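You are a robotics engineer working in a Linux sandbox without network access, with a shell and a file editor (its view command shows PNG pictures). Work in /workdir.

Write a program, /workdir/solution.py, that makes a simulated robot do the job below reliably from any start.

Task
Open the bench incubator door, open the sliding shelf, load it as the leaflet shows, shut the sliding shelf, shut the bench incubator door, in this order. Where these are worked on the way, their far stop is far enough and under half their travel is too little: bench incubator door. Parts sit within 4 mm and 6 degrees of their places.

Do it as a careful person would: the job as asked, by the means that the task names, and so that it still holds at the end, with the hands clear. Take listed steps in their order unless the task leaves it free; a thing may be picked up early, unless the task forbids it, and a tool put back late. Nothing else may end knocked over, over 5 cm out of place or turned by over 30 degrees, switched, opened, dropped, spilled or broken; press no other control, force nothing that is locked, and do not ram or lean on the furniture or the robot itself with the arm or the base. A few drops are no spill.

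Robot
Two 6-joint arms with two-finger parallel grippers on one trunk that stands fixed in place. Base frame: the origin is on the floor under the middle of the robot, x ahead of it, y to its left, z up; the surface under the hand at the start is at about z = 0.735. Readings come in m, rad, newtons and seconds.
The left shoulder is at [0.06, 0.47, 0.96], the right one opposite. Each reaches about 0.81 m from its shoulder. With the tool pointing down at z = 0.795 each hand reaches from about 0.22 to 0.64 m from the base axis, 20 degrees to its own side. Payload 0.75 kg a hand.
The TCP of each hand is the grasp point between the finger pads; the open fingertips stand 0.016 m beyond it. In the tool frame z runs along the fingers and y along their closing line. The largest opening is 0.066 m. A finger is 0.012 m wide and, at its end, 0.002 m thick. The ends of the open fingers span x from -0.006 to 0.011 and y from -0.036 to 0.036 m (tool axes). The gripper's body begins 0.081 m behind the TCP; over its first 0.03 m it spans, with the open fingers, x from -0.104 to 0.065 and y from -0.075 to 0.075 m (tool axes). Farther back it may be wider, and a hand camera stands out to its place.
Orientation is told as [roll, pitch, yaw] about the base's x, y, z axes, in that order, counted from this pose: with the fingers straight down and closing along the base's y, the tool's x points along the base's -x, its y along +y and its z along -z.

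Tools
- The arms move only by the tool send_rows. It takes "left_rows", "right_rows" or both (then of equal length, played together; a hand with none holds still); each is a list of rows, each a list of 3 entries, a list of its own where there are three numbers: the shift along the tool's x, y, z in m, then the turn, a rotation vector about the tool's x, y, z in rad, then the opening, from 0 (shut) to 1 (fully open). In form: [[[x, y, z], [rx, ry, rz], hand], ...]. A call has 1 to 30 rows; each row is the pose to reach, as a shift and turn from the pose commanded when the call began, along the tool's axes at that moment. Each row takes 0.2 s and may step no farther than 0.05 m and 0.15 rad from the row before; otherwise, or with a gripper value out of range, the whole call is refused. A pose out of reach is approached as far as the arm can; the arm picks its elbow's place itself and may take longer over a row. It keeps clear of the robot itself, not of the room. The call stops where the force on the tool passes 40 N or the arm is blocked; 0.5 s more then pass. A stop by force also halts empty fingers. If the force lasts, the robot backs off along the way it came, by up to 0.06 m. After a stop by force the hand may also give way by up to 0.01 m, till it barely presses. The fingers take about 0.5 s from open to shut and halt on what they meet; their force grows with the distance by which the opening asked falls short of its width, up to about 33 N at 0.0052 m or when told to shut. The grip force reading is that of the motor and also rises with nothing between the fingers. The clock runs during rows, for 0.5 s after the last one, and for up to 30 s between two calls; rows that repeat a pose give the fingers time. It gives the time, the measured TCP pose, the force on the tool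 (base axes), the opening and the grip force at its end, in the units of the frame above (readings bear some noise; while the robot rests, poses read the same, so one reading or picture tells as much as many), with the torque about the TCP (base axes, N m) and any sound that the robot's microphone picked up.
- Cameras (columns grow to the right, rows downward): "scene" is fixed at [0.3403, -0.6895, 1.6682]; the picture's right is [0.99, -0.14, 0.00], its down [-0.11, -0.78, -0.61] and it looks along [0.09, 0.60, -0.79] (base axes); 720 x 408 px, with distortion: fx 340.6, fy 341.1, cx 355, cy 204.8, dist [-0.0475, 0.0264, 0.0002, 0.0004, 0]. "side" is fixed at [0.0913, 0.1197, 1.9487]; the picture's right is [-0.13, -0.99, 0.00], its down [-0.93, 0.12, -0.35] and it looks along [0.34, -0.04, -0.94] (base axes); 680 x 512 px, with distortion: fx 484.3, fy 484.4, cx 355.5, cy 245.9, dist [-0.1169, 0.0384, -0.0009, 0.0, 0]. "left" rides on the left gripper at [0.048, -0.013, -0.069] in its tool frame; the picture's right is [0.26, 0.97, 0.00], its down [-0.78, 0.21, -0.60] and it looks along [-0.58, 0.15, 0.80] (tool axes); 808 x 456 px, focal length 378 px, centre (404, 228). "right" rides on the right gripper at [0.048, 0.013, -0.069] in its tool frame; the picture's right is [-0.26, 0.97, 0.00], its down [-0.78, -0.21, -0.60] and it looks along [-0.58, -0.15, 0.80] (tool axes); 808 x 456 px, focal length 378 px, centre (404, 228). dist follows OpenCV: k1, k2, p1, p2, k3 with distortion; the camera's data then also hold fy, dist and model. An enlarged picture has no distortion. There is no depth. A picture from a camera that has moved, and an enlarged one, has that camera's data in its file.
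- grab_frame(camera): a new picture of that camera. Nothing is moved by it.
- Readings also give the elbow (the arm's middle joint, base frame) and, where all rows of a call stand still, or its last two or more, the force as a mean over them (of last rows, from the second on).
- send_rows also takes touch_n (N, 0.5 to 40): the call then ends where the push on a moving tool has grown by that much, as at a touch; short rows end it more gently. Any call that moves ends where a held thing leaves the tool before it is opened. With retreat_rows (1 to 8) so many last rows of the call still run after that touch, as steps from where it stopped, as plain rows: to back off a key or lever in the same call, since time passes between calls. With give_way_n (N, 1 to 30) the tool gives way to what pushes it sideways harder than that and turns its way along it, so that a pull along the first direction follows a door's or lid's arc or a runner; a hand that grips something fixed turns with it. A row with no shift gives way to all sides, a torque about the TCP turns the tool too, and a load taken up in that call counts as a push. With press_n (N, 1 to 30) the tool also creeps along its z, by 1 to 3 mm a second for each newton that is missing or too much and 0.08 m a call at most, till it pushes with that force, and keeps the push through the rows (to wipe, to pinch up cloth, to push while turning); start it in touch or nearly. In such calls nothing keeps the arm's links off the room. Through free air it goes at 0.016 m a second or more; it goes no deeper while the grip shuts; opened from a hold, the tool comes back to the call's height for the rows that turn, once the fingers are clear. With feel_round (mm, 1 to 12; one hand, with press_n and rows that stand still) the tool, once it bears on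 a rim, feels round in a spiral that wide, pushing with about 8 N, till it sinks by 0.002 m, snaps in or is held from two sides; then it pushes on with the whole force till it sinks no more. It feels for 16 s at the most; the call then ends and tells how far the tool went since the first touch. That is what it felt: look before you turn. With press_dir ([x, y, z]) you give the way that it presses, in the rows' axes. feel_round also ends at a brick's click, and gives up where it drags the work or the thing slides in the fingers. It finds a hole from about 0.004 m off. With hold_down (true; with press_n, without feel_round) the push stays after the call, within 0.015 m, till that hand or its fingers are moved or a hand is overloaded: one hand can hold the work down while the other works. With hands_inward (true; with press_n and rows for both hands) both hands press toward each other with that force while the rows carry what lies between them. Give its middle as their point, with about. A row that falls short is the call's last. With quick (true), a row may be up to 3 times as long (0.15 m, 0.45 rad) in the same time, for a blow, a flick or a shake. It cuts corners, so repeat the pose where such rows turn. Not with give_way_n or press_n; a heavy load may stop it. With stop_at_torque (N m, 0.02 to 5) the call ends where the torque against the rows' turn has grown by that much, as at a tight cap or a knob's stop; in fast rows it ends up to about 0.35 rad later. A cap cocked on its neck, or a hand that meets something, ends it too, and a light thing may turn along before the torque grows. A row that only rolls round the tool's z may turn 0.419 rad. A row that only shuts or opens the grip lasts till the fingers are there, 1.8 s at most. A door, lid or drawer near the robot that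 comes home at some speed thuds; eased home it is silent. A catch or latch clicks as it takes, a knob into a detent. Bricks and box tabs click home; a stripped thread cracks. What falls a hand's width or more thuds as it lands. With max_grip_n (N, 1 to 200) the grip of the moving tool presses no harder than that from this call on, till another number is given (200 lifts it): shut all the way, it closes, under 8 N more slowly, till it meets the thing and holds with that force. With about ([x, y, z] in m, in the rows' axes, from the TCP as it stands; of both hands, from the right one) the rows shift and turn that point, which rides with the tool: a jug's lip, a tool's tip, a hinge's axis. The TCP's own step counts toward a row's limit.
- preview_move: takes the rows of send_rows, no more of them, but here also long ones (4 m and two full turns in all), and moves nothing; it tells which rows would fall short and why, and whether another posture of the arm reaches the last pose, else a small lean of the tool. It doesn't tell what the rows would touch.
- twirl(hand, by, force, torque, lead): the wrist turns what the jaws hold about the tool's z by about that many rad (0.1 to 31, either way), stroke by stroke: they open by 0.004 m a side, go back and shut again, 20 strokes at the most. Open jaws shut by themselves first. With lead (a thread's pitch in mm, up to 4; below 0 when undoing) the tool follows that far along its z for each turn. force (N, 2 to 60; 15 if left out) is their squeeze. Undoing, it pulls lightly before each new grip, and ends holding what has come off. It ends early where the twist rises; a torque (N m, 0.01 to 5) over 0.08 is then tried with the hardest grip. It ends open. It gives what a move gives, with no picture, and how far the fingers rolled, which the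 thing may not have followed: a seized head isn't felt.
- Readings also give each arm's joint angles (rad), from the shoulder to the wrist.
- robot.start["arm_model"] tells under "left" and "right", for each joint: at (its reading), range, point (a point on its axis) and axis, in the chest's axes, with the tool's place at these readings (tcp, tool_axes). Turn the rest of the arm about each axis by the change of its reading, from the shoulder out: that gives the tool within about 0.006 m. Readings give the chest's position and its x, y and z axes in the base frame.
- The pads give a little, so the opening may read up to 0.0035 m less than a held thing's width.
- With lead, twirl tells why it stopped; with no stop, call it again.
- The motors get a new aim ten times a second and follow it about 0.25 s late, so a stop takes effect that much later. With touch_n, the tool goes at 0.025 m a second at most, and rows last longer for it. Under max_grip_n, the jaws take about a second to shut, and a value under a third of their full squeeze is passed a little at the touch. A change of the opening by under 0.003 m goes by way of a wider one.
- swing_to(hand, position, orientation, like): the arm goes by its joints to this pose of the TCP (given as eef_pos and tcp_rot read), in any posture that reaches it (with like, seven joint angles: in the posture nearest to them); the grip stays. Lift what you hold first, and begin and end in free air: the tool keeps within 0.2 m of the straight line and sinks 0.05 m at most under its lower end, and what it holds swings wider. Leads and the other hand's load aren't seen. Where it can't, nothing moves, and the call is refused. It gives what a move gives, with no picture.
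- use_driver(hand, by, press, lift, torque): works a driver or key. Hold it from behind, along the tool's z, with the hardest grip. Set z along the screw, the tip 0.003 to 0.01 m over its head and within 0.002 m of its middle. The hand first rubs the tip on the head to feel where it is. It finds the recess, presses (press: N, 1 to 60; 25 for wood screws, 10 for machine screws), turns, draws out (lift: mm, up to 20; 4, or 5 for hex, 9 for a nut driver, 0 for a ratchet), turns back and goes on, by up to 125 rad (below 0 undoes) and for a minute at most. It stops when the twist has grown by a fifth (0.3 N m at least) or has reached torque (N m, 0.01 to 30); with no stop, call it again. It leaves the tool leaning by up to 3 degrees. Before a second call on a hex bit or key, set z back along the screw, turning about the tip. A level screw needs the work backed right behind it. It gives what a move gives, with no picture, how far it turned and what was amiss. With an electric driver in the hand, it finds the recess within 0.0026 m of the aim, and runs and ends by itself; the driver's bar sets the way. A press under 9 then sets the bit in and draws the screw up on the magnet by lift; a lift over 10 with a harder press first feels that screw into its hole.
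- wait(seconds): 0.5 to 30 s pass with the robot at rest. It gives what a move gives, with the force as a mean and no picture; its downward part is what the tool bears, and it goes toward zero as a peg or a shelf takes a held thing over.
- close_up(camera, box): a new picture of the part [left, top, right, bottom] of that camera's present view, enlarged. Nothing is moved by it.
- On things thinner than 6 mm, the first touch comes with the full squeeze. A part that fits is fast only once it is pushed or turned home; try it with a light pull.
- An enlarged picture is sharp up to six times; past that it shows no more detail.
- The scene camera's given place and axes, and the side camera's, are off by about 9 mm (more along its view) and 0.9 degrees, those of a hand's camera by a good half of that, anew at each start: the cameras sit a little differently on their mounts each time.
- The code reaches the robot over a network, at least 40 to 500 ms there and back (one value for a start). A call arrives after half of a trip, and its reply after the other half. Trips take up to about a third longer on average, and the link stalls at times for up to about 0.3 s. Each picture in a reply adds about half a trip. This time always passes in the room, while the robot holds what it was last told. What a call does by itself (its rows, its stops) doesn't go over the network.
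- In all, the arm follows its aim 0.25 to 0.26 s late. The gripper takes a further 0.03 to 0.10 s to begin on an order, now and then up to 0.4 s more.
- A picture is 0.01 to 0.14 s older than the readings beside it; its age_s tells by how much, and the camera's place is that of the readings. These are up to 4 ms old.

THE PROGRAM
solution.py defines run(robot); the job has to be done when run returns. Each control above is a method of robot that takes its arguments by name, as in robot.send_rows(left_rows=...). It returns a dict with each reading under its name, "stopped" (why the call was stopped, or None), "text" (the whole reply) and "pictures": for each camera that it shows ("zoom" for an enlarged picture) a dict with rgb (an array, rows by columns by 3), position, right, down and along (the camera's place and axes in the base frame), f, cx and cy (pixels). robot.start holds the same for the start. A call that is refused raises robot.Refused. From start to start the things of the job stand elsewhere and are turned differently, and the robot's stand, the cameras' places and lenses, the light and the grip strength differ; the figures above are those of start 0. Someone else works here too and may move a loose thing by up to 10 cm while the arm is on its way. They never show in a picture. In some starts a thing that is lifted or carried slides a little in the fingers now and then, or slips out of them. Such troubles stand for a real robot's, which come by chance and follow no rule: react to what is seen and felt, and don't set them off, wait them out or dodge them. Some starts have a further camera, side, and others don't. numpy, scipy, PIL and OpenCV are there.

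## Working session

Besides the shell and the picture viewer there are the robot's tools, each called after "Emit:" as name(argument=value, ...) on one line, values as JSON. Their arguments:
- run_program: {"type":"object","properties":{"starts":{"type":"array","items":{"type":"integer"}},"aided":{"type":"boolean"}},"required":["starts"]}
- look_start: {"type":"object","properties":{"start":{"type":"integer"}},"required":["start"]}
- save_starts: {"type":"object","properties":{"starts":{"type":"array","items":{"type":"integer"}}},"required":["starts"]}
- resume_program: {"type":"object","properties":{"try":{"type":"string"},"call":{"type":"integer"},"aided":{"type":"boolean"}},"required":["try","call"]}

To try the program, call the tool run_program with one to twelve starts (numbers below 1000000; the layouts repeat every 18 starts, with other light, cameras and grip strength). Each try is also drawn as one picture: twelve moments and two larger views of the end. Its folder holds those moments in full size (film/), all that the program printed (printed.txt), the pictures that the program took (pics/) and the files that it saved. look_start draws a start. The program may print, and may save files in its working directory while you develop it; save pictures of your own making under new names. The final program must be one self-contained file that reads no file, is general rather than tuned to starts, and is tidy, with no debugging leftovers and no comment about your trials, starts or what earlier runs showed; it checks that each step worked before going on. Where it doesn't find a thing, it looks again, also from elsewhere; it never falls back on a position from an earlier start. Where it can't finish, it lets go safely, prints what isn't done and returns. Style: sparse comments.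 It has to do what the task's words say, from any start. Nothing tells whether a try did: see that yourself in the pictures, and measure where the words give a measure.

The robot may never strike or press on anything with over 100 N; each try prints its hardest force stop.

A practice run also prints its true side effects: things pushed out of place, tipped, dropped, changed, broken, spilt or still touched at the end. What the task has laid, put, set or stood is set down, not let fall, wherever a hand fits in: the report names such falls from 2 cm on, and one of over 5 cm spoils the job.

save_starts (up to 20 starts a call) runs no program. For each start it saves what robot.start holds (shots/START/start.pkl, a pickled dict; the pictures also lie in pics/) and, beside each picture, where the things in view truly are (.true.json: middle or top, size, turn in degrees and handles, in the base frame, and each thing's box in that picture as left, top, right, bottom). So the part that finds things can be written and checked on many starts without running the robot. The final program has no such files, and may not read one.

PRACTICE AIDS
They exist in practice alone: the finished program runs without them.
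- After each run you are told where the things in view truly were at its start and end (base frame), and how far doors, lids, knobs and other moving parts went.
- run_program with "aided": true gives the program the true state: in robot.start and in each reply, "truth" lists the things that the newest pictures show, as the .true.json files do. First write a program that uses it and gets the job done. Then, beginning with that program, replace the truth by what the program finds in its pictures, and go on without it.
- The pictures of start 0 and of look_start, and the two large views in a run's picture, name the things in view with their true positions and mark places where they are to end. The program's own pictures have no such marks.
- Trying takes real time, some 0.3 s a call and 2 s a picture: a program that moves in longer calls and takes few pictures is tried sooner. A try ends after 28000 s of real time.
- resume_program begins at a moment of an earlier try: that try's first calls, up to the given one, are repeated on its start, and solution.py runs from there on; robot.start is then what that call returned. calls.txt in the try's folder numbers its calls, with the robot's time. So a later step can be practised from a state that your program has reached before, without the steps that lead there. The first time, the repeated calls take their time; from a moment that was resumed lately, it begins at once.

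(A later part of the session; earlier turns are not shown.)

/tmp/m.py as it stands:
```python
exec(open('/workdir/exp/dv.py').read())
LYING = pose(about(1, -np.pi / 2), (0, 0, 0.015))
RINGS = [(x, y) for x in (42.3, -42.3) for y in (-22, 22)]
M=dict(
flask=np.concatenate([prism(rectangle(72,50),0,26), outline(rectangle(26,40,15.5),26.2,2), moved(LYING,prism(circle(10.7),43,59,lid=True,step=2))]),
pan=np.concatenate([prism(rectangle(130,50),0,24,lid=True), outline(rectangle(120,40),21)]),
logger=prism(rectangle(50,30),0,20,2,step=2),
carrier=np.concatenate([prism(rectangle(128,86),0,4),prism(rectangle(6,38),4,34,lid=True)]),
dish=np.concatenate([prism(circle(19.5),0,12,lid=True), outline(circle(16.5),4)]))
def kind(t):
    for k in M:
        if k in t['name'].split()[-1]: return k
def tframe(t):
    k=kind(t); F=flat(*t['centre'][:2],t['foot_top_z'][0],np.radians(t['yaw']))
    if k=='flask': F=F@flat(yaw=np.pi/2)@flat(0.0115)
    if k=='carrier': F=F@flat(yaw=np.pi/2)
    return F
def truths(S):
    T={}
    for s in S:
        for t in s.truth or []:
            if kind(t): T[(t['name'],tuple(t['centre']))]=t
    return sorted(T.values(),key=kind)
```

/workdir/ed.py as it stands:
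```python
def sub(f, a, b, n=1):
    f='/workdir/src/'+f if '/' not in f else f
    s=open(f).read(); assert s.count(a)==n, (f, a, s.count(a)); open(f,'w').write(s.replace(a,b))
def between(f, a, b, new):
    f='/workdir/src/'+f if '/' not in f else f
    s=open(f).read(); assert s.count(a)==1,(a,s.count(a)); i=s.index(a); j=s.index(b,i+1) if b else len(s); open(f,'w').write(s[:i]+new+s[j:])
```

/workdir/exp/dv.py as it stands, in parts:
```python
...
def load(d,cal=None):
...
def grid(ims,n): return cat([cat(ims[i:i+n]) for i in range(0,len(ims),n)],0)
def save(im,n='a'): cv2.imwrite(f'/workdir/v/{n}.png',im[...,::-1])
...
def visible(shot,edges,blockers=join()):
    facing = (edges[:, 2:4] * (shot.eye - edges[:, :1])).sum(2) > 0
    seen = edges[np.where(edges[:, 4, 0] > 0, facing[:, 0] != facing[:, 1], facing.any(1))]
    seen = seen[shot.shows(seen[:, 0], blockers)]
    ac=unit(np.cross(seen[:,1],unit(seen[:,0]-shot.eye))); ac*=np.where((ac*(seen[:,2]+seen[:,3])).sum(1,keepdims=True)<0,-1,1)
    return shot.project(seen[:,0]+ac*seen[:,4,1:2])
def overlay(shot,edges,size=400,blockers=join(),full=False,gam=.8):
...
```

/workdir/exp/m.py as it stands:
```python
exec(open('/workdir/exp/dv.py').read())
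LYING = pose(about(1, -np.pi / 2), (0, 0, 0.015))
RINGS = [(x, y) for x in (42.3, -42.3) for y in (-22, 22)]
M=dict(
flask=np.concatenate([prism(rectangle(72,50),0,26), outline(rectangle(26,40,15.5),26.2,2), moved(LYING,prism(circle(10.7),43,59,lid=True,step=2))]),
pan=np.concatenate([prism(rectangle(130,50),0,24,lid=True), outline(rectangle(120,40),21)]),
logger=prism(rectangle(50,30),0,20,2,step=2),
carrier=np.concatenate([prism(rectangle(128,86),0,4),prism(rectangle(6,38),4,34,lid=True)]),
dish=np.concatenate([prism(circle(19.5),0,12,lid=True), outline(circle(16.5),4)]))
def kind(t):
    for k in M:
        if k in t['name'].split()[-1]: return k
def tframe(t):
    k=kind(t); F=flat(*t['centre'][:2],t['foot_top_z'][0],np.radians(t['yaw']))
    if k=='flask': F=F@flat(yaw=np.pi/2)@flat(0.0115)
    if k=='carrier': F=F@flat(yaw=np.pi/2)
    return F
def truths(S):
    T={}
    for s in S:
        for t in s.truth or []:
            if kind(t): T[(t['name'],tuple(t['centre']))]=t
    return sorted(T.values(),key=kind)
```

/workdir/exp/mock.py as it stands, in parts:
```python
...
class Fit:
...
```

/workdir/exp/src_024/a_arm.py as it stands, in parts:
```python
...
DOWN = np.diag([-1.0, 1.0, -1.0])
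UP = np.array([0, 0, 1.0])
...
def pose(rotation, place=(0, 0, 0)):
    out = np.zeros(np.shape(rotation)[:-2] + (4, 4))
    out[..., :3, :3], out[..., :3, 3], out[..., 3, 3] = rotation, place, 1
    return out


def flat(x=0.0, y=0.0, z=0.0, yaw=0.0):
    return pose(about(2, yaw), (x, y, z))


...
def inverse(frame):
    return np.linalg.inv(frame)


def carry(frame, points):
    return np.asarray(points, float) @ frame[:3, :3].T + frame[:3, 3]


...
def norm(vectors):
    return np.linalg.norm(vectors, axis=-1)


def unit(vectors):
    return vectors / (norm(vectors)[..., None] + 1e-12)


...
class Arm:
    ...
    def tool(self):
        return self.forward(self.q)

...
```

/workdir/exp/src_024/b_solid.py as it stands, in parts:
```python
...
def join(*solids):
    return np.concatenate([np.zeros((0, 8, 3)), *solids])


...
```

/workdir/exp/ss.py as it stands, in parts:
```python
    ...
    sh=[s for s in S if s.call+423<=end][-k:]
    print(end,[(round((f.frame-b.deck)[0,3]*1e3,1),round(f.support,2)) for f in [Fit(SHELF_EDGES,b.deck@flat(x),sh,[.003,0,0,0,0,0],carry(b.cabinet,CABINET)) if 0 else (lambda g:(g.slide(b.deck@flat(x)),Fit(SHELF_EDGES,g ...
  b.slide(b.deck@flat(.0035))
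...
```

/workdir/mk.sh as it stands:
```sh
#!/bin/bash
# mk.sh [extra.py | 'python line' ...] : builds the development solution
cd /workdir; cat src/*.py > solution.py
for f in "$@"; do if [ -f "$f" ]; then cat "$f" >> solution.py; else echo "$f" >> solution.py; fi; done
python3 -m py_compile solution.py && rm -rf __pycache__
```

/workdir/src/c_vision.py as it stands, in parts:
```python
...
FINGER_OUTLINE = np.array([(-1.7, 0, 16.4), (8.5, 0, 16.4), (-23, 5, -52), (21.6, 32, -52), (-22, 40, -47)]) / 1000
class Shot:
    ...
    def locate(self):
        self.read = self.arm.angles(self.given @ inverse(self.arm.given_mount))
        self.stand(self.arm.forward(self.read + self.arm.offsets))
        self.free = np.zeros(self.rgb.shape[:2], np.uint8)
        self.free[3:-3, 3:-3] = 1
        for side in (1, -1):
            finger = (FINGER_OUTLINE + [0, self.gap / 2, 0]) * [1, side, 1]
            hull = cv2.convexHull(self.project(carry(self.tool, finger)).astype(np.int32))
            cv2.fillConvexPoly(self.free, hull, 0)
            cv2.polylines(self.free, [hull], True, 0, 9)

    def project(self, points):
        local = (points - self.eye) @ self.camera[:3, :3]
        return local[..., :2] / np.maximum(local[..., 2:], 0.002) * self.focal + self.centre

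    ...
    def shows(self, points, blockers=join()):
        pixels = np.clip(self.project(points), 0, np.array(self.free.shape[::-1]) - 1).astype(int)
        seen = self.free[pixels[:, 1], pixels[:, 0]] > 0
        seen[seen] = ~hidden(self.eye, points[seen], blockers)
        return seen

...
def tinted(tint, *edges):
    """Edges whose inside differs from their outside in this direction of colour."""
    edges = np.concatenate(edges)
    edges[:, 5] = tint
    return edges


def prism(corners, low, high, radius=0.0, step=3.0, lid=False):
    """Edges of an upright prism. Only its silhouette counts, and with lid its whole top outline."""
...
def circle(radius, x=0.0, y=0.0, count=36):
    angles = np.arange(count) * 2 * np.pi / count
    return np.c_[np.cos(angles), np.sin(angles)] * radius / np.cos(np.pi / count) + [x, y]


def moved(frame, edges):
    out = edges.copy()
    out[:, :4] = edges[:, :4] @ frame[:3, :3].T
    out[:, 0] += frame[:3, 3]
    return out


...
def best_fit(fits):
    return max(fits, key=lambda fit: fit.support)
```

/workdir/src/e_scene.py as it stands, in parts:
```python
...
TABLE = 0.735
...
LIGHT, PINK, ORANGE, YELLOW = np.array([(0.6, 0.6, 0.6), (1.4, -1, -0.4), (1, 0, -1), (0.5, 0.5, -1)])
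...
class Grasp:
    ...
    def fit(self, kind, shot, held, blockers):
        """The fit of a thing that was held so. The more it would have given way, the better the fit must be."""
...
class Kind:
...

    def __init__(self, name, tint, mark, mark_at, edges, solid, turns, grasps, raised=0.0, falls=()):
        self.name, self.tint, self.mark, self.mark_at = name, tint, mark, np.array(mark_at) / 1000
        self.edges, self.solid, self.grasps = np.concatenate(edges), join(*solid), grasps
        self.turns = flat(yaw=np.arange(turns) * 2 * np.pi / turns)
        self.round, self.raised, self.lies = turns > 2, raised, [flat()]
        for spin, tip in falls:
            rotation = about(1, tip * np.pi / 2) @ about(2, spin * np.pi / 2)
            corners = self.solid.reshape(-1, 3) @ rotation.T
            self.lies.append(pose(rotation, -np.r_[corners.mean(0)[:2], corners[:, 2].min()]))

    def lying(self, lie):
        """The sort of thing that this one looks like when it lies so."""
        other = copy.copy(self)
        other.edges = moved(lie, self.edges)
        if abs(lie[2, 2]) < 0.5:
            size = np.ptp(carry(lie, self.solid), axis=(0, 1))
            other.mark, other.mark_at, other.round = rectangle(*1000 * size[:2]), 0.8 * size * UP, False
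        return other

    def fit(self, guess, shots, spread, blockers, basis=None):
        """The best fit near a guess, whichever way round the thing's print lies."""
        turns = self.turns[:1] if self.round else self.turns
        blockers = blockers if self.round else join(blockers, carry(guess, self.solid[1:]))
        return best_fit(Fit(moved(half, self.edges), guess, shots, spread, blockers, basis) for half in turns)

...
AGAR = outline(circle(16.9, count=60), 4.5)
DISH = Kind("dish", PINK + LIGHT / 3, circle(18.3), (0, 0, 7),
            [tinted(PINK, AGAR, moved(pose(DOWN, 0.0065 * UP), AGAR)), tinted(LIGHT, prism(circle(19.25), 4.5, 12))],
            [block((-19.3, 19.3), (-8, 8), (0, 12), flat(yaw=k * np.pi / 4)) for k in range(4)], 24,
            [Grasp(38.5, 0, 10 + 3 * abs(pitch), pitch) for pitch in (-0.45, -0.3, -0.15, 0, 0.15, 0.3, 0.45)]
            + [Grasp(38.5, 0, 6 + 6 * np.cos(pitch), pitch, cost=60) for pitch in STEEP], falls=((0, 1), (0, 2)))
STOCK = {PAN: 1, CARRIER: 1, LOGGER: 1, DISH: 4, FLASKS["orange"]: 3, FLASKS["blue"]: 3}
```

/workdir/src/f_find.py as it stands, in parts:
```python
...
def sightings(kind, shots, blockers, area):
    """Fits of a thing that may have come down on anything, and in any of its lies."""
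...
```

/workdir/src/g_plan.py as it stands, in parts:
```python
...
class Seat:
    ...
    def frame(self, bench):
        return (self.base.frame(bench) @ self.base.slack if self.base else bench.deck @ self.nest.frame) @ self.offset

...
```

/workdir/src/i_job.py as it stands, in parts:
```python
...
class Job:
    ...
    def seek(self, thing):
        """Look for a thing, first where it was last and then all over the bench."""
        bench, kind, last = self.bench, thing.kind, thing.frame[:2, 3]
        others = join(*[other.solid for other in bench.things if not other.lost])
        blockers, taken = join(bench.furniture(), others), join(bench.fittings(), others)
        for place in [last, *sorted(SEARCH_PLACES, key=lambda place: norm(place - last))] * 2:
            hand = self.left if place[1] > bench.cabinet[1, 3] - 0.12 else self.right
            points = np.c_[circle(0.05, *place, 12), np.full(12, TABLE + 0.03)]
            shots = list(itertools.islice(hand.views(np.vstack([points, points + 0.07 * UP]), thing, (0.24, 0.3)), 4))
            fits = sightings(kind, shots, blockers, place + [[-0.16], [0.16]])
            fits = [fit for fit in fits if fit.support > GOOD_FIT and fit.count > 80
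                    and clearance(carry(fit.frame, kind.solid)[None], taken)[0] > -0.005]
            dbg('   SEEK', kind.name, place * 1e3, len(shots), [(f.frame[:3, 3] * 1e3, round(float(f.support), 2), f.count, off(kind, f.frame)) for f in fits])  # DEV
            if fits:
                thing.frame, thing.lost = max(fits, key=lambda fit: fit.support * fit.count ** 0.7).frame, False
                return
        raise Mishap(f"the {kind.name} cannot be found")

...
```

```bash
cd /workdir; for s in 1 2 3 6; do echo == $s; ./lg 025_start$s | grep 'SEEK dish.*tilt\|fit dish.*tilt[89]' | sed 's/np.float64//g; s/0.0deg//g' | cut -c1-200 | head -24; done
```

```text
== 1
[106] SEEK dish [376.4 -480.4] 4 [(([371.3, -495.5, 734.7]), 0.71, 389, '[-1.9, -0.1, -0.3]  tilt0'), (([371.4, -495.6, 742.]), 0.46, 385, '[-1.8, -0.2, -5.0]  tilt0'), (([477.2, -355.1, 748.2]), 0.38
[134] SEEK dish [418.7 -479.7] 4 [(([414.8, -480.8, 754.5]), 0.37, 366, '[-1.0, -0.4, -0.5]  tilt90'), (([480.1, -354.1, 744.7]), 0.4, 200, '[-4.1, -4.1, 9.7]  tilt0')]
[136] fit dish 1 0.34 82 [1.6 -2.8 0.2 0. 0. 8.7] off [0.7, -3.2, -0.3]  tilt90
[140] fit dish 1 0.48 96 [-0.6 1.6 0.4 -0. -0. -2.] off [0.1, -1.6, -0.2]  tilt90
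[140] fit dish 2 0.34 178 [0.1 0.2 0.9 0. 0. 4.9] off [0.7, -3.0, 0.2]  tilt90
[163] SEEK dish [457.7 -501.9] 4 [(([456.4, -501.8, 739.5]), 0.49, 396, '[-1.8, 0.5, 4.5]  tilt180'), (([456.3, -501.7, 746.6]), 0.7, 396, '[-1.9, 0.5, -0.4]  tilt180'), (([482.3, -367. , 753.6]), 0.4
[200] SEEK dish [477. -417.2] 4 [(([480.6, -398. , 733.7]), 0.71, 394, '[-1.6, -0.5, -1.3]  tilt0'), (([480.5, -398. , 740.8]), 0.46, 389, '[-1.7, -0.4, -6.2]  tilt0')]
== 2
[238] SEEK dish [375.8 -480.1] 4 [(([385.2, -496.3, 735.2]), 0.68, 396, '[-0.4, -0.4, 0.2]  tilt0'), (([384.8, -496.6, 743.4]), 0.36, 396, '[-0.8, -0.7, -3.6]  tilt0'), (([384.8, -496.9, 736.6]), 0.48
[267] SEEK dish [435.4 -479.4] 4 [(([459.9, -358.5, 752.3]), 0.57, 100, '[0.1, -14.5, 17.3]  tilt0')]
[283] SEEK dish [459.9 -358.5] 4 [(([406.2, -233.6, 743.5]), 0.42, 204, '[1.0, -4.4, 8.5]  tilt0')]
[312] SEEK dish [417.8 -268.] 4 [(([293.4, -201.8, 750.1]), 0.38, 174, '[10.0, -5.2, 15.1]  tilt0')]
[337] SEEK dish [480. -320.] 4 [(([418. , -267.6, 755.5]), 0.44, 260, '[-1.0, 0.2, 0.5]  tilt90')]
[408] SEEK dish [300. -500.] 4 [(([433.1, -477.8, 755.1]), 0.35, 356, '[-0.0, -0.6, 0.1]  tilt90')]
[416] SEEK dish [418. -267.6] 4 [(([418.2, -267.9, 755.]), 0.42, 356, '[-0.8, -0.2, -0.0]  tilt90'), (([289.3, -200.5, 747.3]), 0.41, 200, '[5.9, -3.8, 12.2]  tilt0')]
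[418] fit dish 1 0.29 82 [-0.6 0.1 0.5 -0. 0. 4.4] off [-0.7, -0.5, 0.5]  tilt90
[420] fit dish 1 0.13 98 [4.6 -4.8 0.2 0. -0. 139.1] off [3.5, -5.4, 0.3]  tilt90
[423] fit dish 1 0.36 100 [-0.7 -0.5 -0.1 -0. 0. 6.7] off [-0.7, -1.1, -0.1]  tilt90
[427] fit dish 1 0.56 96 [0.2 0. 1.6 -0. 0. -5.7] off [-0.5, -1.1, 0.9]  tilt90
[427] fit dish 2 0.45 196 [0.4 0.3 1.5 -0. 0. -1.3] off [-0.4, -0.9, 0.8]  tilt90
[450] SEEK dish [400.6 -498.8] 4 [(([400.7, -498.7, 732.9]), 0.47, 363, '[-0.9, -0.9, -2.1]  tilt180'), (([400.8, -498.8, 748.4]), 0.55, 395, '[-0.8, -0.9, 1.4]  tilt180'), (([401.2, -498.9, 739.5]), 
[452] fit dish 1 0.33 84 [-0.4 3.5 0.2 -0. -0. -11.5] off [-1.2, 3.3, 0.2]  tilt90
[455] fit dish 1 0.65 73 [0.8 -3. 1. -0. -0. -1.4] off [-0.5, 0.3, 0.3]  tilt90
[455] fit dish 2 0.47 156 [0.7 -3.4 1. 0. 0. 10.2] off [-0.5, -0.1, 0.3]  tilt90
[491] fit dish 1 0.22 93 [3.8 -1.1 -0.1 0. 0. -4.2] off [-0.1, -3.1, -0.8]  tilt90
[493] fit dish 1 0.54 100 [3.3 1.9 0.3 0. 0. 3.6] off [-0.6, -0.1, -0.4]  tilt90
[496] fit dish 1 0.54 77 [0.1 -0. 1.3 -0. -0. 1.2] off [-0.5, -0.1, 0.6]  tilt90
[496] fit dish 2 0.55 177 [0.1 -0.4 1.4 0. 0. 3.4] off [-0.5, -0.5, 0.7]  tilt90
== 3
[109] SEEK dish [479.7 -393.6] 4 [(([484.3, -394.4, 754.7]), 0.39, 357, '[0.7, -2.4, -0.3]  tilt90'), (([349.6, -339.6, 743.9]), 0.34, 236, '[2.1, -6.5, 8.9]  tilt0')]
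[112] fit dish 1 0.25 83 [-0.9 -0.5 0.1 -0. 0. -3.3] off [-0.2, -2.9, -0.2]  tilt90
[114] fit dish 1 0.48 100 [0. 0. -0.1 0. -0. 2.1] off [0.8, -2.4, -0.4]  tilt90
[129] SEEK dish [484.3 -394.4] 4 [(([484. , -394.2, 754.9]), 0.37, 377, '[0.4, -2.1, -0.1]  tilt90'), (([358. , -335.6, 748.8]), 0.34, 200, '[10.5, -2.8, 13.8]  tilt0'), (([386.1, -270.5, 753.5]), 0.3
[131] fit dish 1 0.17 81 [-0.9 0.2 -0. -0. 0. 2.] off [-0.5, -2.0, -0.1]  tilt90
[133] fit dish 1 0.21 90 [0.3 -3.7 -0. 0. -0. 72.7] off [1.1, -5.9, -0.1]  tilt90
[135] fit dish 1 0.5 100 [-0.7 0.2 -0.1 0. -0. -10.8] off [-0.3, -1.9, -0.2]  tilt90
[149] SEEK dish [483.3 -393.9] 4 [(([484.4, -394.4, 755.1]), 0.42, 378, '[0.8, -2.4, 0.1]  tilt90')]
[151] fit dish 1 0.21 84 [0.5 3.2 0.2 -0. 0. -3.6] off [1.3, 0.8, 0.3]  tilt90
[153] fit dish 1 0.22 100 [-2.4 -1.9 -0.1 0. -0. 1.6] off [-1.5, -4.3, -0.0]  tilt90
[155] fit dish 1 0.34 82 [-1.2 0.6 0.1 0. -0. 16.] off [-0.3, -1.8, 0.3]  tilt90
[171] SEEK dish [483.2 -393.8] 4 [(([484.2, -394.3, 754.5]), 0.42, 356, '[0.6, -2.3, -0.5]  tilt90'), (([394.3, -267.6, 751.4]), 0.37, 198, '[14.1, -15.6, 16.4]  tilt0')]
[173] fit dish 1 0.44 90 [-0.7 0. -0.3 0. -0. -0.3] off [-0.1, -2.3, -0.8]  tilt90
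[176] fit dish 1 0.16 100 [-0.3 0.1 1.1 0. -0. 3.3] off [-0.4, -2.2, 0.4]  tilt90
[180] fit dish 1 0.33 81 [-0.6 0.2 -0.1 -0. 0. 7.5] off [-0.6, -2.1, -0.8]  tilt90
[194] SEEK dish [482.9 -394.2] 4 [(([483.8, -394.1, 754.4]), 0.35, 359, '[0.2, -2.1, -0.6]  tilt90'), (([391.3, -261.5, 750.1]), 0.36, 184, '[10.9, -9.6, 15.1]  tilt0'), (([361.1, -338. , 751.4]), 0.3
[196] fit dish 1 0.17 79 [-0.6 0.1 0. 0. -0. 2.] off [-0.4, -2.0, -0.6]  tilt90
[198] fit dish 1 0.33 82 [-2.4 -2. 0.1 0. -0. -17.6] off [-2.3, -4.0, -0.5]  tilt90
[200] fit dish 1 0.53 100 [-0.3 0.3 0.5 0. -0. -5.8] off [-0.1, -1.8, -0.1]  tilt90
[203] fit dish 1 0.21 100 [-1.7 -3. 0.5 0. -0. -1.6] off [-1.8, -4.8, -0.2]  tilt90
[206] fit dish 1 0.14 96 [1. -4.2 0. -0. 0. 92.6] off [1.4, -6.3, -0.6]  tilt90
[208] fit dish 1 0.27 81 [-0.9 2. 0.1 -0. 0. 111.9] off [-0.4, -0.1, -0.6]  tilt90
[210] fit dish 1 0.49 100 [0.8 -0.4 0. 0. -0. 1.2] off [0.7, -2.2, -0.7]  tilt90
[224] SEEK dish [484.3 -394.2] 4 [(([484.4, -394.3, 754.7]), 0.4, 368, '[0.8, -2.3, -0.3]  tilt90')]
== 6
[211] SEEK dish [361.9 -125.7] 4 [(([384.1, -129.8, 734.4]), 0.76, 395, '[-1.2, -0.5, -0.6]  tilt0'), (([384.1, -129.7, 741.]), 0.47, 394, '[-1.2, -0.5, -6.0]  tilt0'), (([383.9, -129.8, 734.6]), 0.71
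[386] SEEK dish [341. -176.6] 4 [(([343. , -175.7, 754.6]), 0.34, 365, '[-0.5, -0.2, -0.4]  tilt90')]
[388] fit dish 1 0.26 83 [0.3 0.4 0.2 -0. -0. 12.3] off [-0.3, 0.2, -0.2]  tilt90
[390] fit dish 1 0.15 88 [4.6 0.5 -0.1 0. 0. 81.4] off [3.9, -0.1, -0.5]  tilt90
[392] fit dish 1 0.17 87 [-0.9 -5.3 -0.1 0. 0. -96.6] off [-1.0, -5.1, -0.6]  tilt90
[438] SEEK dish [480. -320.] 4 [(([583.6, -181.3, 753.5]), 0.38, 131, '[-9.3, -10.7, 18.5]  tilt0')]
[474] SEEK dish [480. -320.] 4 [(([346.4, -180.1, 759.4]), 0.43, 162, '[7.1, -9.3, 10.4]  tilt90')]
[476] fit dish 1 0.03 96 [4.1 -4.3 0. 0. 0. 0.] off [11.2, -13.6, 10.4]  tilt90
[479] fit dish 1 0.06 100 [0.9 0.6 0. -0. -0. -0.] off [8.0, -8.7, 10.4]  tilt90
[481] fit dish 1 0.03 100 [0.9 0.5 -0. 0. 0. 0.] off [8.0, -8.8, 10.3]  tilt90
[509] SEEK dish [480. -140.] 4 [(([342.7, -175.3, 753.6]), 0.36, 314, '[-0.9, 0.2, -1.4]  tilt90'), (([531.1, -269. , 752.8]), 0.42, 108, '[-9.9, 12.7, 17.8]  tilt0')]
[512] fit dish 1 0.27 86 [-1.8 1.5 0. -0. -0. 20.6] off [-2.8, 1.7, -1.4]  tilt90
[514] fit dish 1 0.2 81 [-1.2 1.8 0. -0. -0. 0.2] off [-2.1, 2.0, -1.3]  tilt90
[516] fit dish 1 0.3 100 [1.1 -0.1 -0.2 -0. -0. -1.3] off [0.2, 0.1, -1.6]  tilt90
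[596] SEEK dish [480. -500.] 4 [(([315.7, -404.9, 755.4]), 0.47, 100, '[16.6, -4.4, 20.4]  tilt0')]
[772] SEEK dish [480. -320.] 4 [(([341.7, -175.1, 752.9]), 0.35, 227, '[1.8, -3.1, 3.8]  tilt90')]
[774] fit dish 1 0.05 100 [5.2 -4.5 -0.2 -0. -0. 0.] off [7.0, -7.6, 3.6]  tilt90
[777] fit dish 1 0.04 96 [-6.9 7.2 -0.3 0. -0. 0.] off [-5.2, 4.1, 3.5]  tilt90
[779] fit dish 1 0.02 96 [6.7 -5. -0.1 0. 0. -0.] off [8.4, -8.1, 3.7]  tilt90
[821] SEEK dish [480. -320.] 4 [(([579.8, -190.9, 754.]), 0.34, 200, '[-13.1, -20.4, 19.0]  tilt0')]
[848] SEEK dish [480. -140.] 4 [(([532.2, -268.1, 751.2]), 0.36, 200, '[-8.9, 13.6, 16.2]  tilt0')]
```

```bash
cd /workdir; export OMP_NUM_THREADS=1; sed -i 's/facing.any(1))/facing[:,0])/' exp/dv.py; cat > /tmp/t.py <<'E'
exec(open('/workdir/exp/m.py').read())
ims=[]
for d,p,cs in (('025_start3',(.4843,-.3944),(103,105,107,109,112,117)),('025_start6',(.343,-.1757),(234,236,238,240,388,390,392)),('025_start1',(.477,-.417),(185,189))):
  A,S=load(d)
  for c in cs:
    s=[s for s in S if s.call<=c][-1]
    ims.append(overlay(s,moved(flat(*p,TABLE),prism(circle(19,count=4),0,38,step=50)),300))
save(grid(ims,5))
E
python3 /tmp/t.py
```

```text
(no output)
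```

View /workdir/v/a.png

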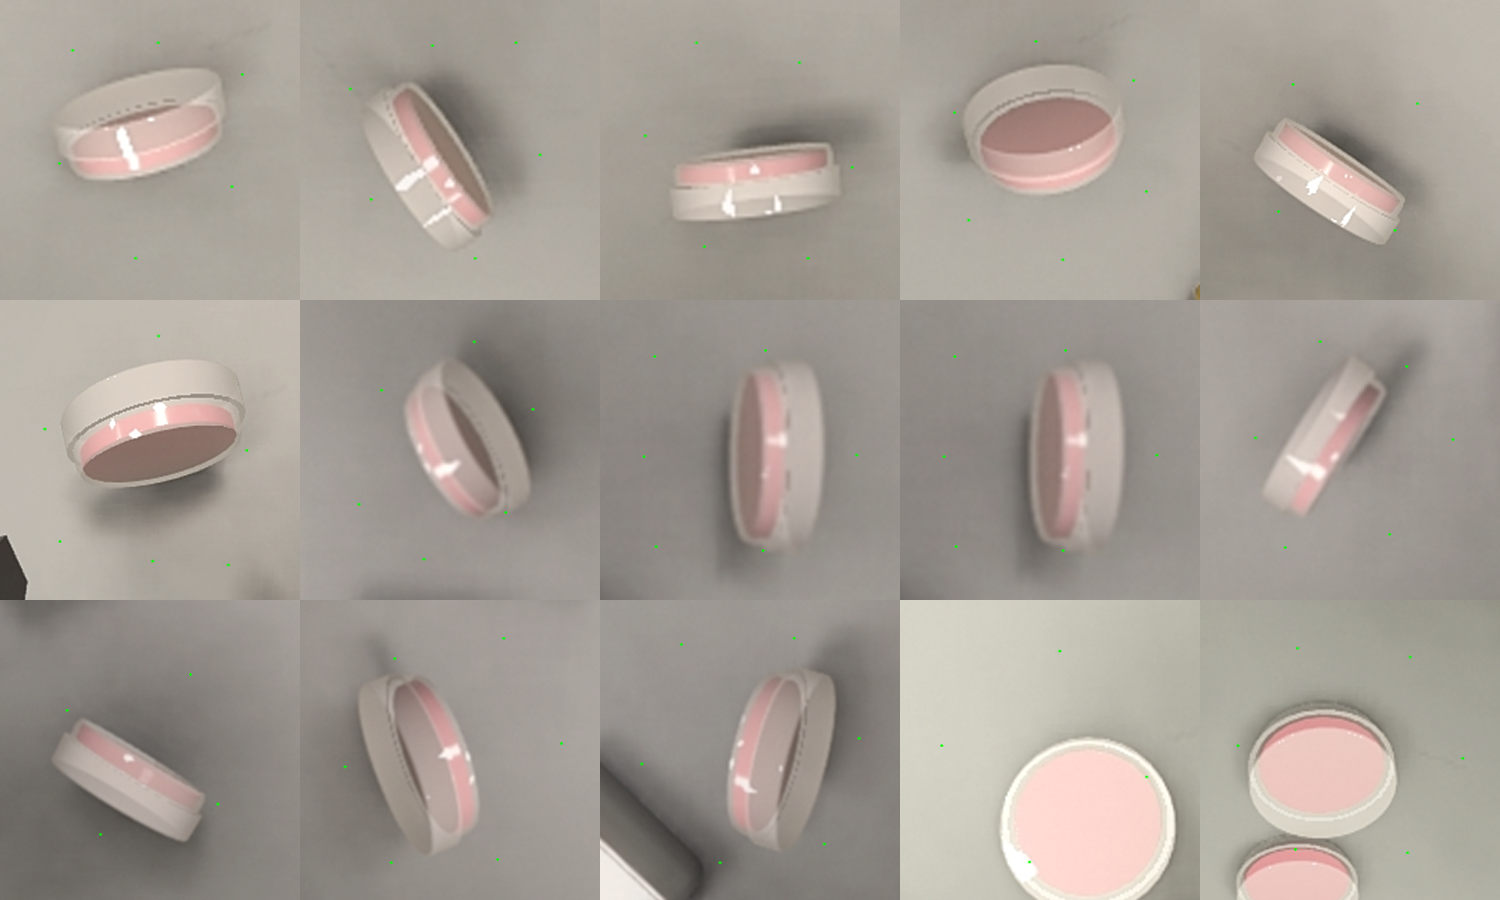

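```bash
cd /workdir; export OMP_NUM_THREADS=1; python3 - <<'E'
from ed import *
between('c_vision.py',"            finger = (FINGER_OUTLINE","    def project",'''            self.blank(carry(self.tool, (FINGER_OUTLINE + [0, self.gap / 2, 0]) * [1, side, 1]))

    def blank(self, points):
        """Disregard the part of the picture that these points span."""
        hull = cv2.convexHull(self.project(points).astype(np.int32))
        cv2.fillConvexPoly(self.free, hull, 0)
        cv2.polylines(self.free, [hull], True, 0, 9)

''')
sub('i_job.py',"            fits = sightings(","""            for shot, other in itertools.product(shots, bench.things):
                if other.kind is kind and not other.lost and shot.shows(other.points).any():
                    shot.blank(other.points)
            fits = sightings(""")
sub('e_scene.py',"tinted(PINK, AGAR, moved(pose(DOWN, 0.0065 * UP), AGAR))","tinted(PINK, *eval(os.environ.get('AG', '[AGAR, moved(pose(DOWN, 0.0065 * UP), AGAR)]')))")
E
cat > /tmp/t.py <<'E'
exec(open('/workdir/exp/m.py').read())
import re
R={}
for d in ('025_start3','025_start2','025_start1','024_start12','023_start0'):
    A,S=load(d); cab=pickle.load(open(sorted(glob.glob(f'runs/{d}/state_*'))[0],'rb'))['bench']['cabinet']; W=inverse(flat(.51,round(cab[1,3]/.05)*.05,cab[2,3])@inverse(cab))
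    for s in S[40::2]:
        for t in s.truth or []:
            if kind(t)!='dish' or t['foot_top_z'][0]>.835: continue
            c=carry(W,t['centre']); v=s.eye-c
            if norm(v)>.26 or unit(v)[2]<.7 or not s.shows(c+np.c_[circle(.022,count=8),np.zeros(8)]).all() or norm(s.tool[:3,3]-c)<.03: continue
            k=round(t['tilt']/90); key=(k,round(t['foot_top_z'][0],1))
            if abs(t['tilt']-90*k)>2 or (c[2]<.8 and .33<c[0] and -.2<c[1]<.2) or len([x for x in R.get(key,[]) if x[0]==d])>14: continue
            lie=DISH.lies[k]; fits=[DISH.fit(flat(*c[:2],t['foot_top_z'][0],y)@lie,[s],[.004,.004,.002,0,0,.15*(k==1)],join(),flat(*c)) for y in (np.arange(24)*np.pi/12 if k==1 else [0])]
            f=best_fit(fits); R.setdefault(key,[]).append((d,f.support,*(carry(f.frame,[0,0,.006])-c)*1e3))
for k,v in sorted(R.items()):
    X=np.array([x[1:] for x in v]); print(k,len(v),'sup',np.percentile(X[:,0],[0,10,50]),'mean',X[:,1:].mean(0),'sd',X[:,1:].std(0))
E
(python3 /tmp/t.py; python3 exp/ld.py dish) > /tmp/a1 2>&1 & (export AG="[prism(circle(16.9,count=60),1,4.5)]"; python3 /tmp/t.py; python3 exp/ld.py dish) > /tmp/a2 2>&1; wait; cat /tmp/a1 /tmp/a2
```

```text
(0, 0.7) 42 sup [0.49 0.58 0.78] mean [-0.16 -0.21 -0.22] sd [0.99 0.83 0.55]
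(0, 0.8) 25 sup [0.62 0.65 0.73] mean [ 0.39 -0.25 -0.31] sd [0.47 0.73 0.41]
(1, 0.7) 19 sup [0.16 0.16 0.2 ] mean [-0.67 -1.21 -5.3 ] sd [1.07 1.91 1.01]
(2, 0.7) 3 sup [0.66 0.67 0.68] mean [-0.72 -1.24  0.67] sd [0.31 1.39 0.59]
('dish', 38.5, 0) 424 new rms [0.91 1.81 0.63 0.   0.67] max [3.1 4.1 2.2 0.  3. ] old rms [0.91 1.81 0.61 0.  ] max [3.1 4.1 2.3 0. ] sup [0.23 0.38 0.44]
(0, 0.7) 42 sup [0.46 0.51 0.67] mean [-0.17 -0.17 -0.31] sd [1.   0.8  0.55]
(0, 0.8) 25 sup [0.49 0.53 0.59] mean [ 0.39 -0.28 -0.16] sd [0.46 0.67 0.39]
(1, 0.7) 19 sup [0.25 0.29 0.38] mean [-1.66 -2.65 -4.6 ] sd [1.01 1.8  1.03]
(2, 0.7) 3 sup [0.58 0.58 0.59] mean [-0.75 -1.18  0.03] sd [0.22 1.32 0.64]
('dish', 38.5, 0) 424 new rms [0.91 1.86 0.72 0.   0.97] max [3.6 4.6 2.2 0.  5.2] old rms [0.91 1.81 0.61 0.  ] max [3.1 4.1 2.3 0. ] sup [0.21 0.36 0.43]
```

```bash
cd /workdir; export OMP_NUM_THREADS=1; sed -i "s/flat(\*c\[:2\],t\['foot_top_z'\]\[0\],y)/flat(*c[:2],TABLE if k else t['foot_top_z'][0],y)/; s/,'024_start12','023_start0')/,'025_start6')/; s/            k=round(t\['tilt'\]\/90);/            if t['tilt']<5: continue\n&/" /tmp/t.py
(AG="[prism(circle(16.9,count=60),0.8,4.5)]*2" python3 /tmp/t.py) > /tmp/a1 2>&1 & (export AG="[prism(circle(16.9,count=60),1,4.5)]"; python3 /tmp/t.py) > /tmp/a2 2>&1; wait; cat /tmp/a1 /tmp/a2
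```

```text
(1, 0.7) 19 sup [0.38 0.4  0.44] mean [-0.84 -2.27 -1.26] sd [0.39 1.12 0.27]
(2, 0.7) 3 sup [0.57 0.57 0.58] mean [-0.75 -1.14 -0.47] sd [0.15 1.28 0.73]
(1, 0.7) 19 sup [0.38 0.38 0.41] mean [-0.77 -2.15 -0.89] sd [0.3  1.04 0.18]
(2, 0.7) 3 sup [0.58 0.58 0.59] mean [-0.75 -1.18  0.03] sd [0.22 1.32 0.64]
```

```bash
cd /workdir; export OMP_NUM_THREADS=1; sed -i "s/^R={}/R={}; DISH.edges=np.concatenate(eval(os.environ['ED']))/; s/S\[40::2\]/S[80::2]/; s/(c\[2\]<.8 and .33<c\[0\] and -.2<c\[1\]<.2)/0/; s/>14: continue/>8: continue/" /tmp/t.py
t() { echo "$1"; ED="$1" python3 /tmp/t.py | head -1; }
(t "[tinted(PINK,prism(circle(16.9,count=60),1,4.5))]"; t "[tinted(PINK,prism(circle(16.5,count=60),1,4.5)),prism(circle(19.25),4.5,12)]") > /tmp/a1 2>&1 & (t "[tinted(2*PINK,prism(circle(16.7,count=60),1,4.5)),prism(circle(19.25),4.5,12)]"; t "[tinted(2*PINK,prism(circle(16.7,count=60),1,4.5))]") > /tmp/a2 2>&1; wait; cat /tmp/a1 /tmp/a2
```

```text
[tinted(PINK,prism(circle(16.9,count=60),1,4.5))]
(1, 0.7) 18 sup [0.32 0.41 0.51] mean [ 0.87 -0.18 -1.08] sd [1.73 2.45 0.31]
[tinted(PINK,prism(circle(16.5,count=60),1,4.5)),prism(circle(19.25),4.5,12)]
(1, 0.7) 18 sup [0.35 0.36 0.45] mean [-0.52 -1.02 -0.4 ] sd [0.29 1.27 0.45]
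[tinted(2*PINK,prism(circle(16.7,count=60),1,4.5)),prism(circle(19.25),4.5,12)]
(1, 0.7) 18 sup [0.5  0.51 0.57] mean [-0.54 -1.04 -0.66] sd [0.31 1.3  0.37]
[tinted(2*PINK,prism(circle(16.7,count=60),1,4.5))]
(1, 0.7) 18 sup [0.51 0.58 0.68] mean [ 0.49 -0.5  -0.6 ] sd [2.03 2.93 0.48]
```

```bash
cd /workdir; export OMP_NUM_THREADS=1; python3 - <<'E'
from ed import *
sub('e_scene.py',"tinted(PINK, *eval(os.environ.get('AG', '[AGAR, moved(pose(DOWN, 0.0065 * UP), AGAR)]')))","tinted(PINK, AGAR, moved(pose(DOWN, 0.0065 * UP), AGAR))")
sub('e_scene.py',"raised=0.0, falls=()):","raised=0.0, falls=(), sideways=None):")
sub('e_scene.py',"        self.turns = flat(yaw","        self.sideways = np.concatenate(sideways or edges)\n        self.turns = flat(yaw")
sub('e_scene.py','''    def lying(self, lie):''','''    def edges_at(self, frame):
        return self.edges if abs(frame[2, 2]) > 0.5 else self.sideways

    def lying(self, lie):''')
sub('e_scene.py',"moved(lie, self.edges)","moved(lie, self.edges_at(lie))")
sub('e_scene.py',"Fit(moved(half, self.edges), guess,","Fit(moved(half, self.edges_at(guess)), guess,")
sub('e_scene.py',"falls=((0, 1), (0, 2)))","falls=((0, 1), (0, 2)),\n            sideways=[tinted(2 * PINK, prism(circle(16.7, count=60), 1, 4.5)), prism(circle(19.25), 4.5, 12)])")
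E
cat > /tmp/t2.py <<'E'
exec(open('/workdir/exp/m.py').read())
for d,cs in (('025_start2',[(267,.4354,-.4794),(312,.4178,-.268)]),('025_start6',[(240,.341,-.1766)]),('025_start3',[(129,.4843,-.3944)])):
    A,S=load(d)
    for c,*p in cs:
        p=np.array(p); shots=[s for s in S if s.call<=c][-4:]
        for s in shots:
            for t in s.truth:
                if kind(t)=='dish' and t['tilt']<5: s.blank(carry(tframe(t),DISH.edges[::5,0]))
        print(d,c,sorted([(round(float(f.support),2),f.count,round(f.frame[2,2]),round(1e3*norm(f.frame[:2,3]-p))) for f in sightings(DISH,shots,join(),p+[[-.16],[.16]]) if f.support>.25 and f.count>80])[::-1])
E
python3 /tmp/t2.py & python3 exp/li.py 023_start0; wait;  python3 exp/mock.py 3 & python3 exp/mock.py 9; wait
```

```text
023_start0
   dish {1: (11.6, 0.58, 0), -1: (7.1, 0.36, -5)} 3 s
   dish {1: (14.4, 0.72, -1), -1: (8.5, 0.43, -6)} 3 s
   dish {1: (12.5, 0.63, -1), -1: (7.2, 0.36, -4)} 3 s
   dish {1: (11.5, 0.58, 0), -1: (6.9, 0.35, 4)} 3 s
025_start2 267 [(0.66, 365, 0, 3)]
025_start2 312 [(0.56, 370, 0, 1)]
025_start6 240 [(0.42, 371, 0, 2), (0.25, 273, 0, 106)]
025_start3 129 [(0.68, 385, 0, 0)]
   logger {1: (17.5, 0.66, 0), -1: (16.7, 0.83, 1)} 9 s
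9 ok {'rows': 5861, 'pics': 158, 'moves': 21, 'worst': np.float64(95.63027260407384), 'margin': 0.02} 71
3 ok {'rows': 6320, 'pics': 170, 'moves': 24, 'worst': np.float64(192.36433274157503), 'margin': 0.011} 93
```

```bash
cd /workdir; tail -qn1 runs/02[45]_*/dbg.txt; free -m; df -h . | tail -1; du -sh runs; ./mk.sh; rm -rf exp/src_026; cp -r src exp/src_026
```

```text
[1223] cpu 167.382 MB 240
[887] cpu 124.6898 MB 243
[1100] cpu 159.1324 MB 241
[901] cpu 131.3323 MB 244
[1094] cpu 163.7885 MB 247
[1117] cpu 169.9404 MB 249
[922] cpu 217.5281 MB 241
[909] cpu 149.6181 MB 241
[1107] cpu 187.5898 MB 250
[337] cpu 68.9384 MB 241
[306] cpu 140.8256 MB 242
[515] cpu 256.9761 MB 240
[436] cpu 204.1114 MB 241
[904] cpu 542.7189 MB 242
               total        used        free      shared  buff/cache   available
Mem:            3984         357        3163          13         709        3627
Swap:              0           0           0
/dev/vda        252G  5.6G   76G   7% /
3.4G	runs
```

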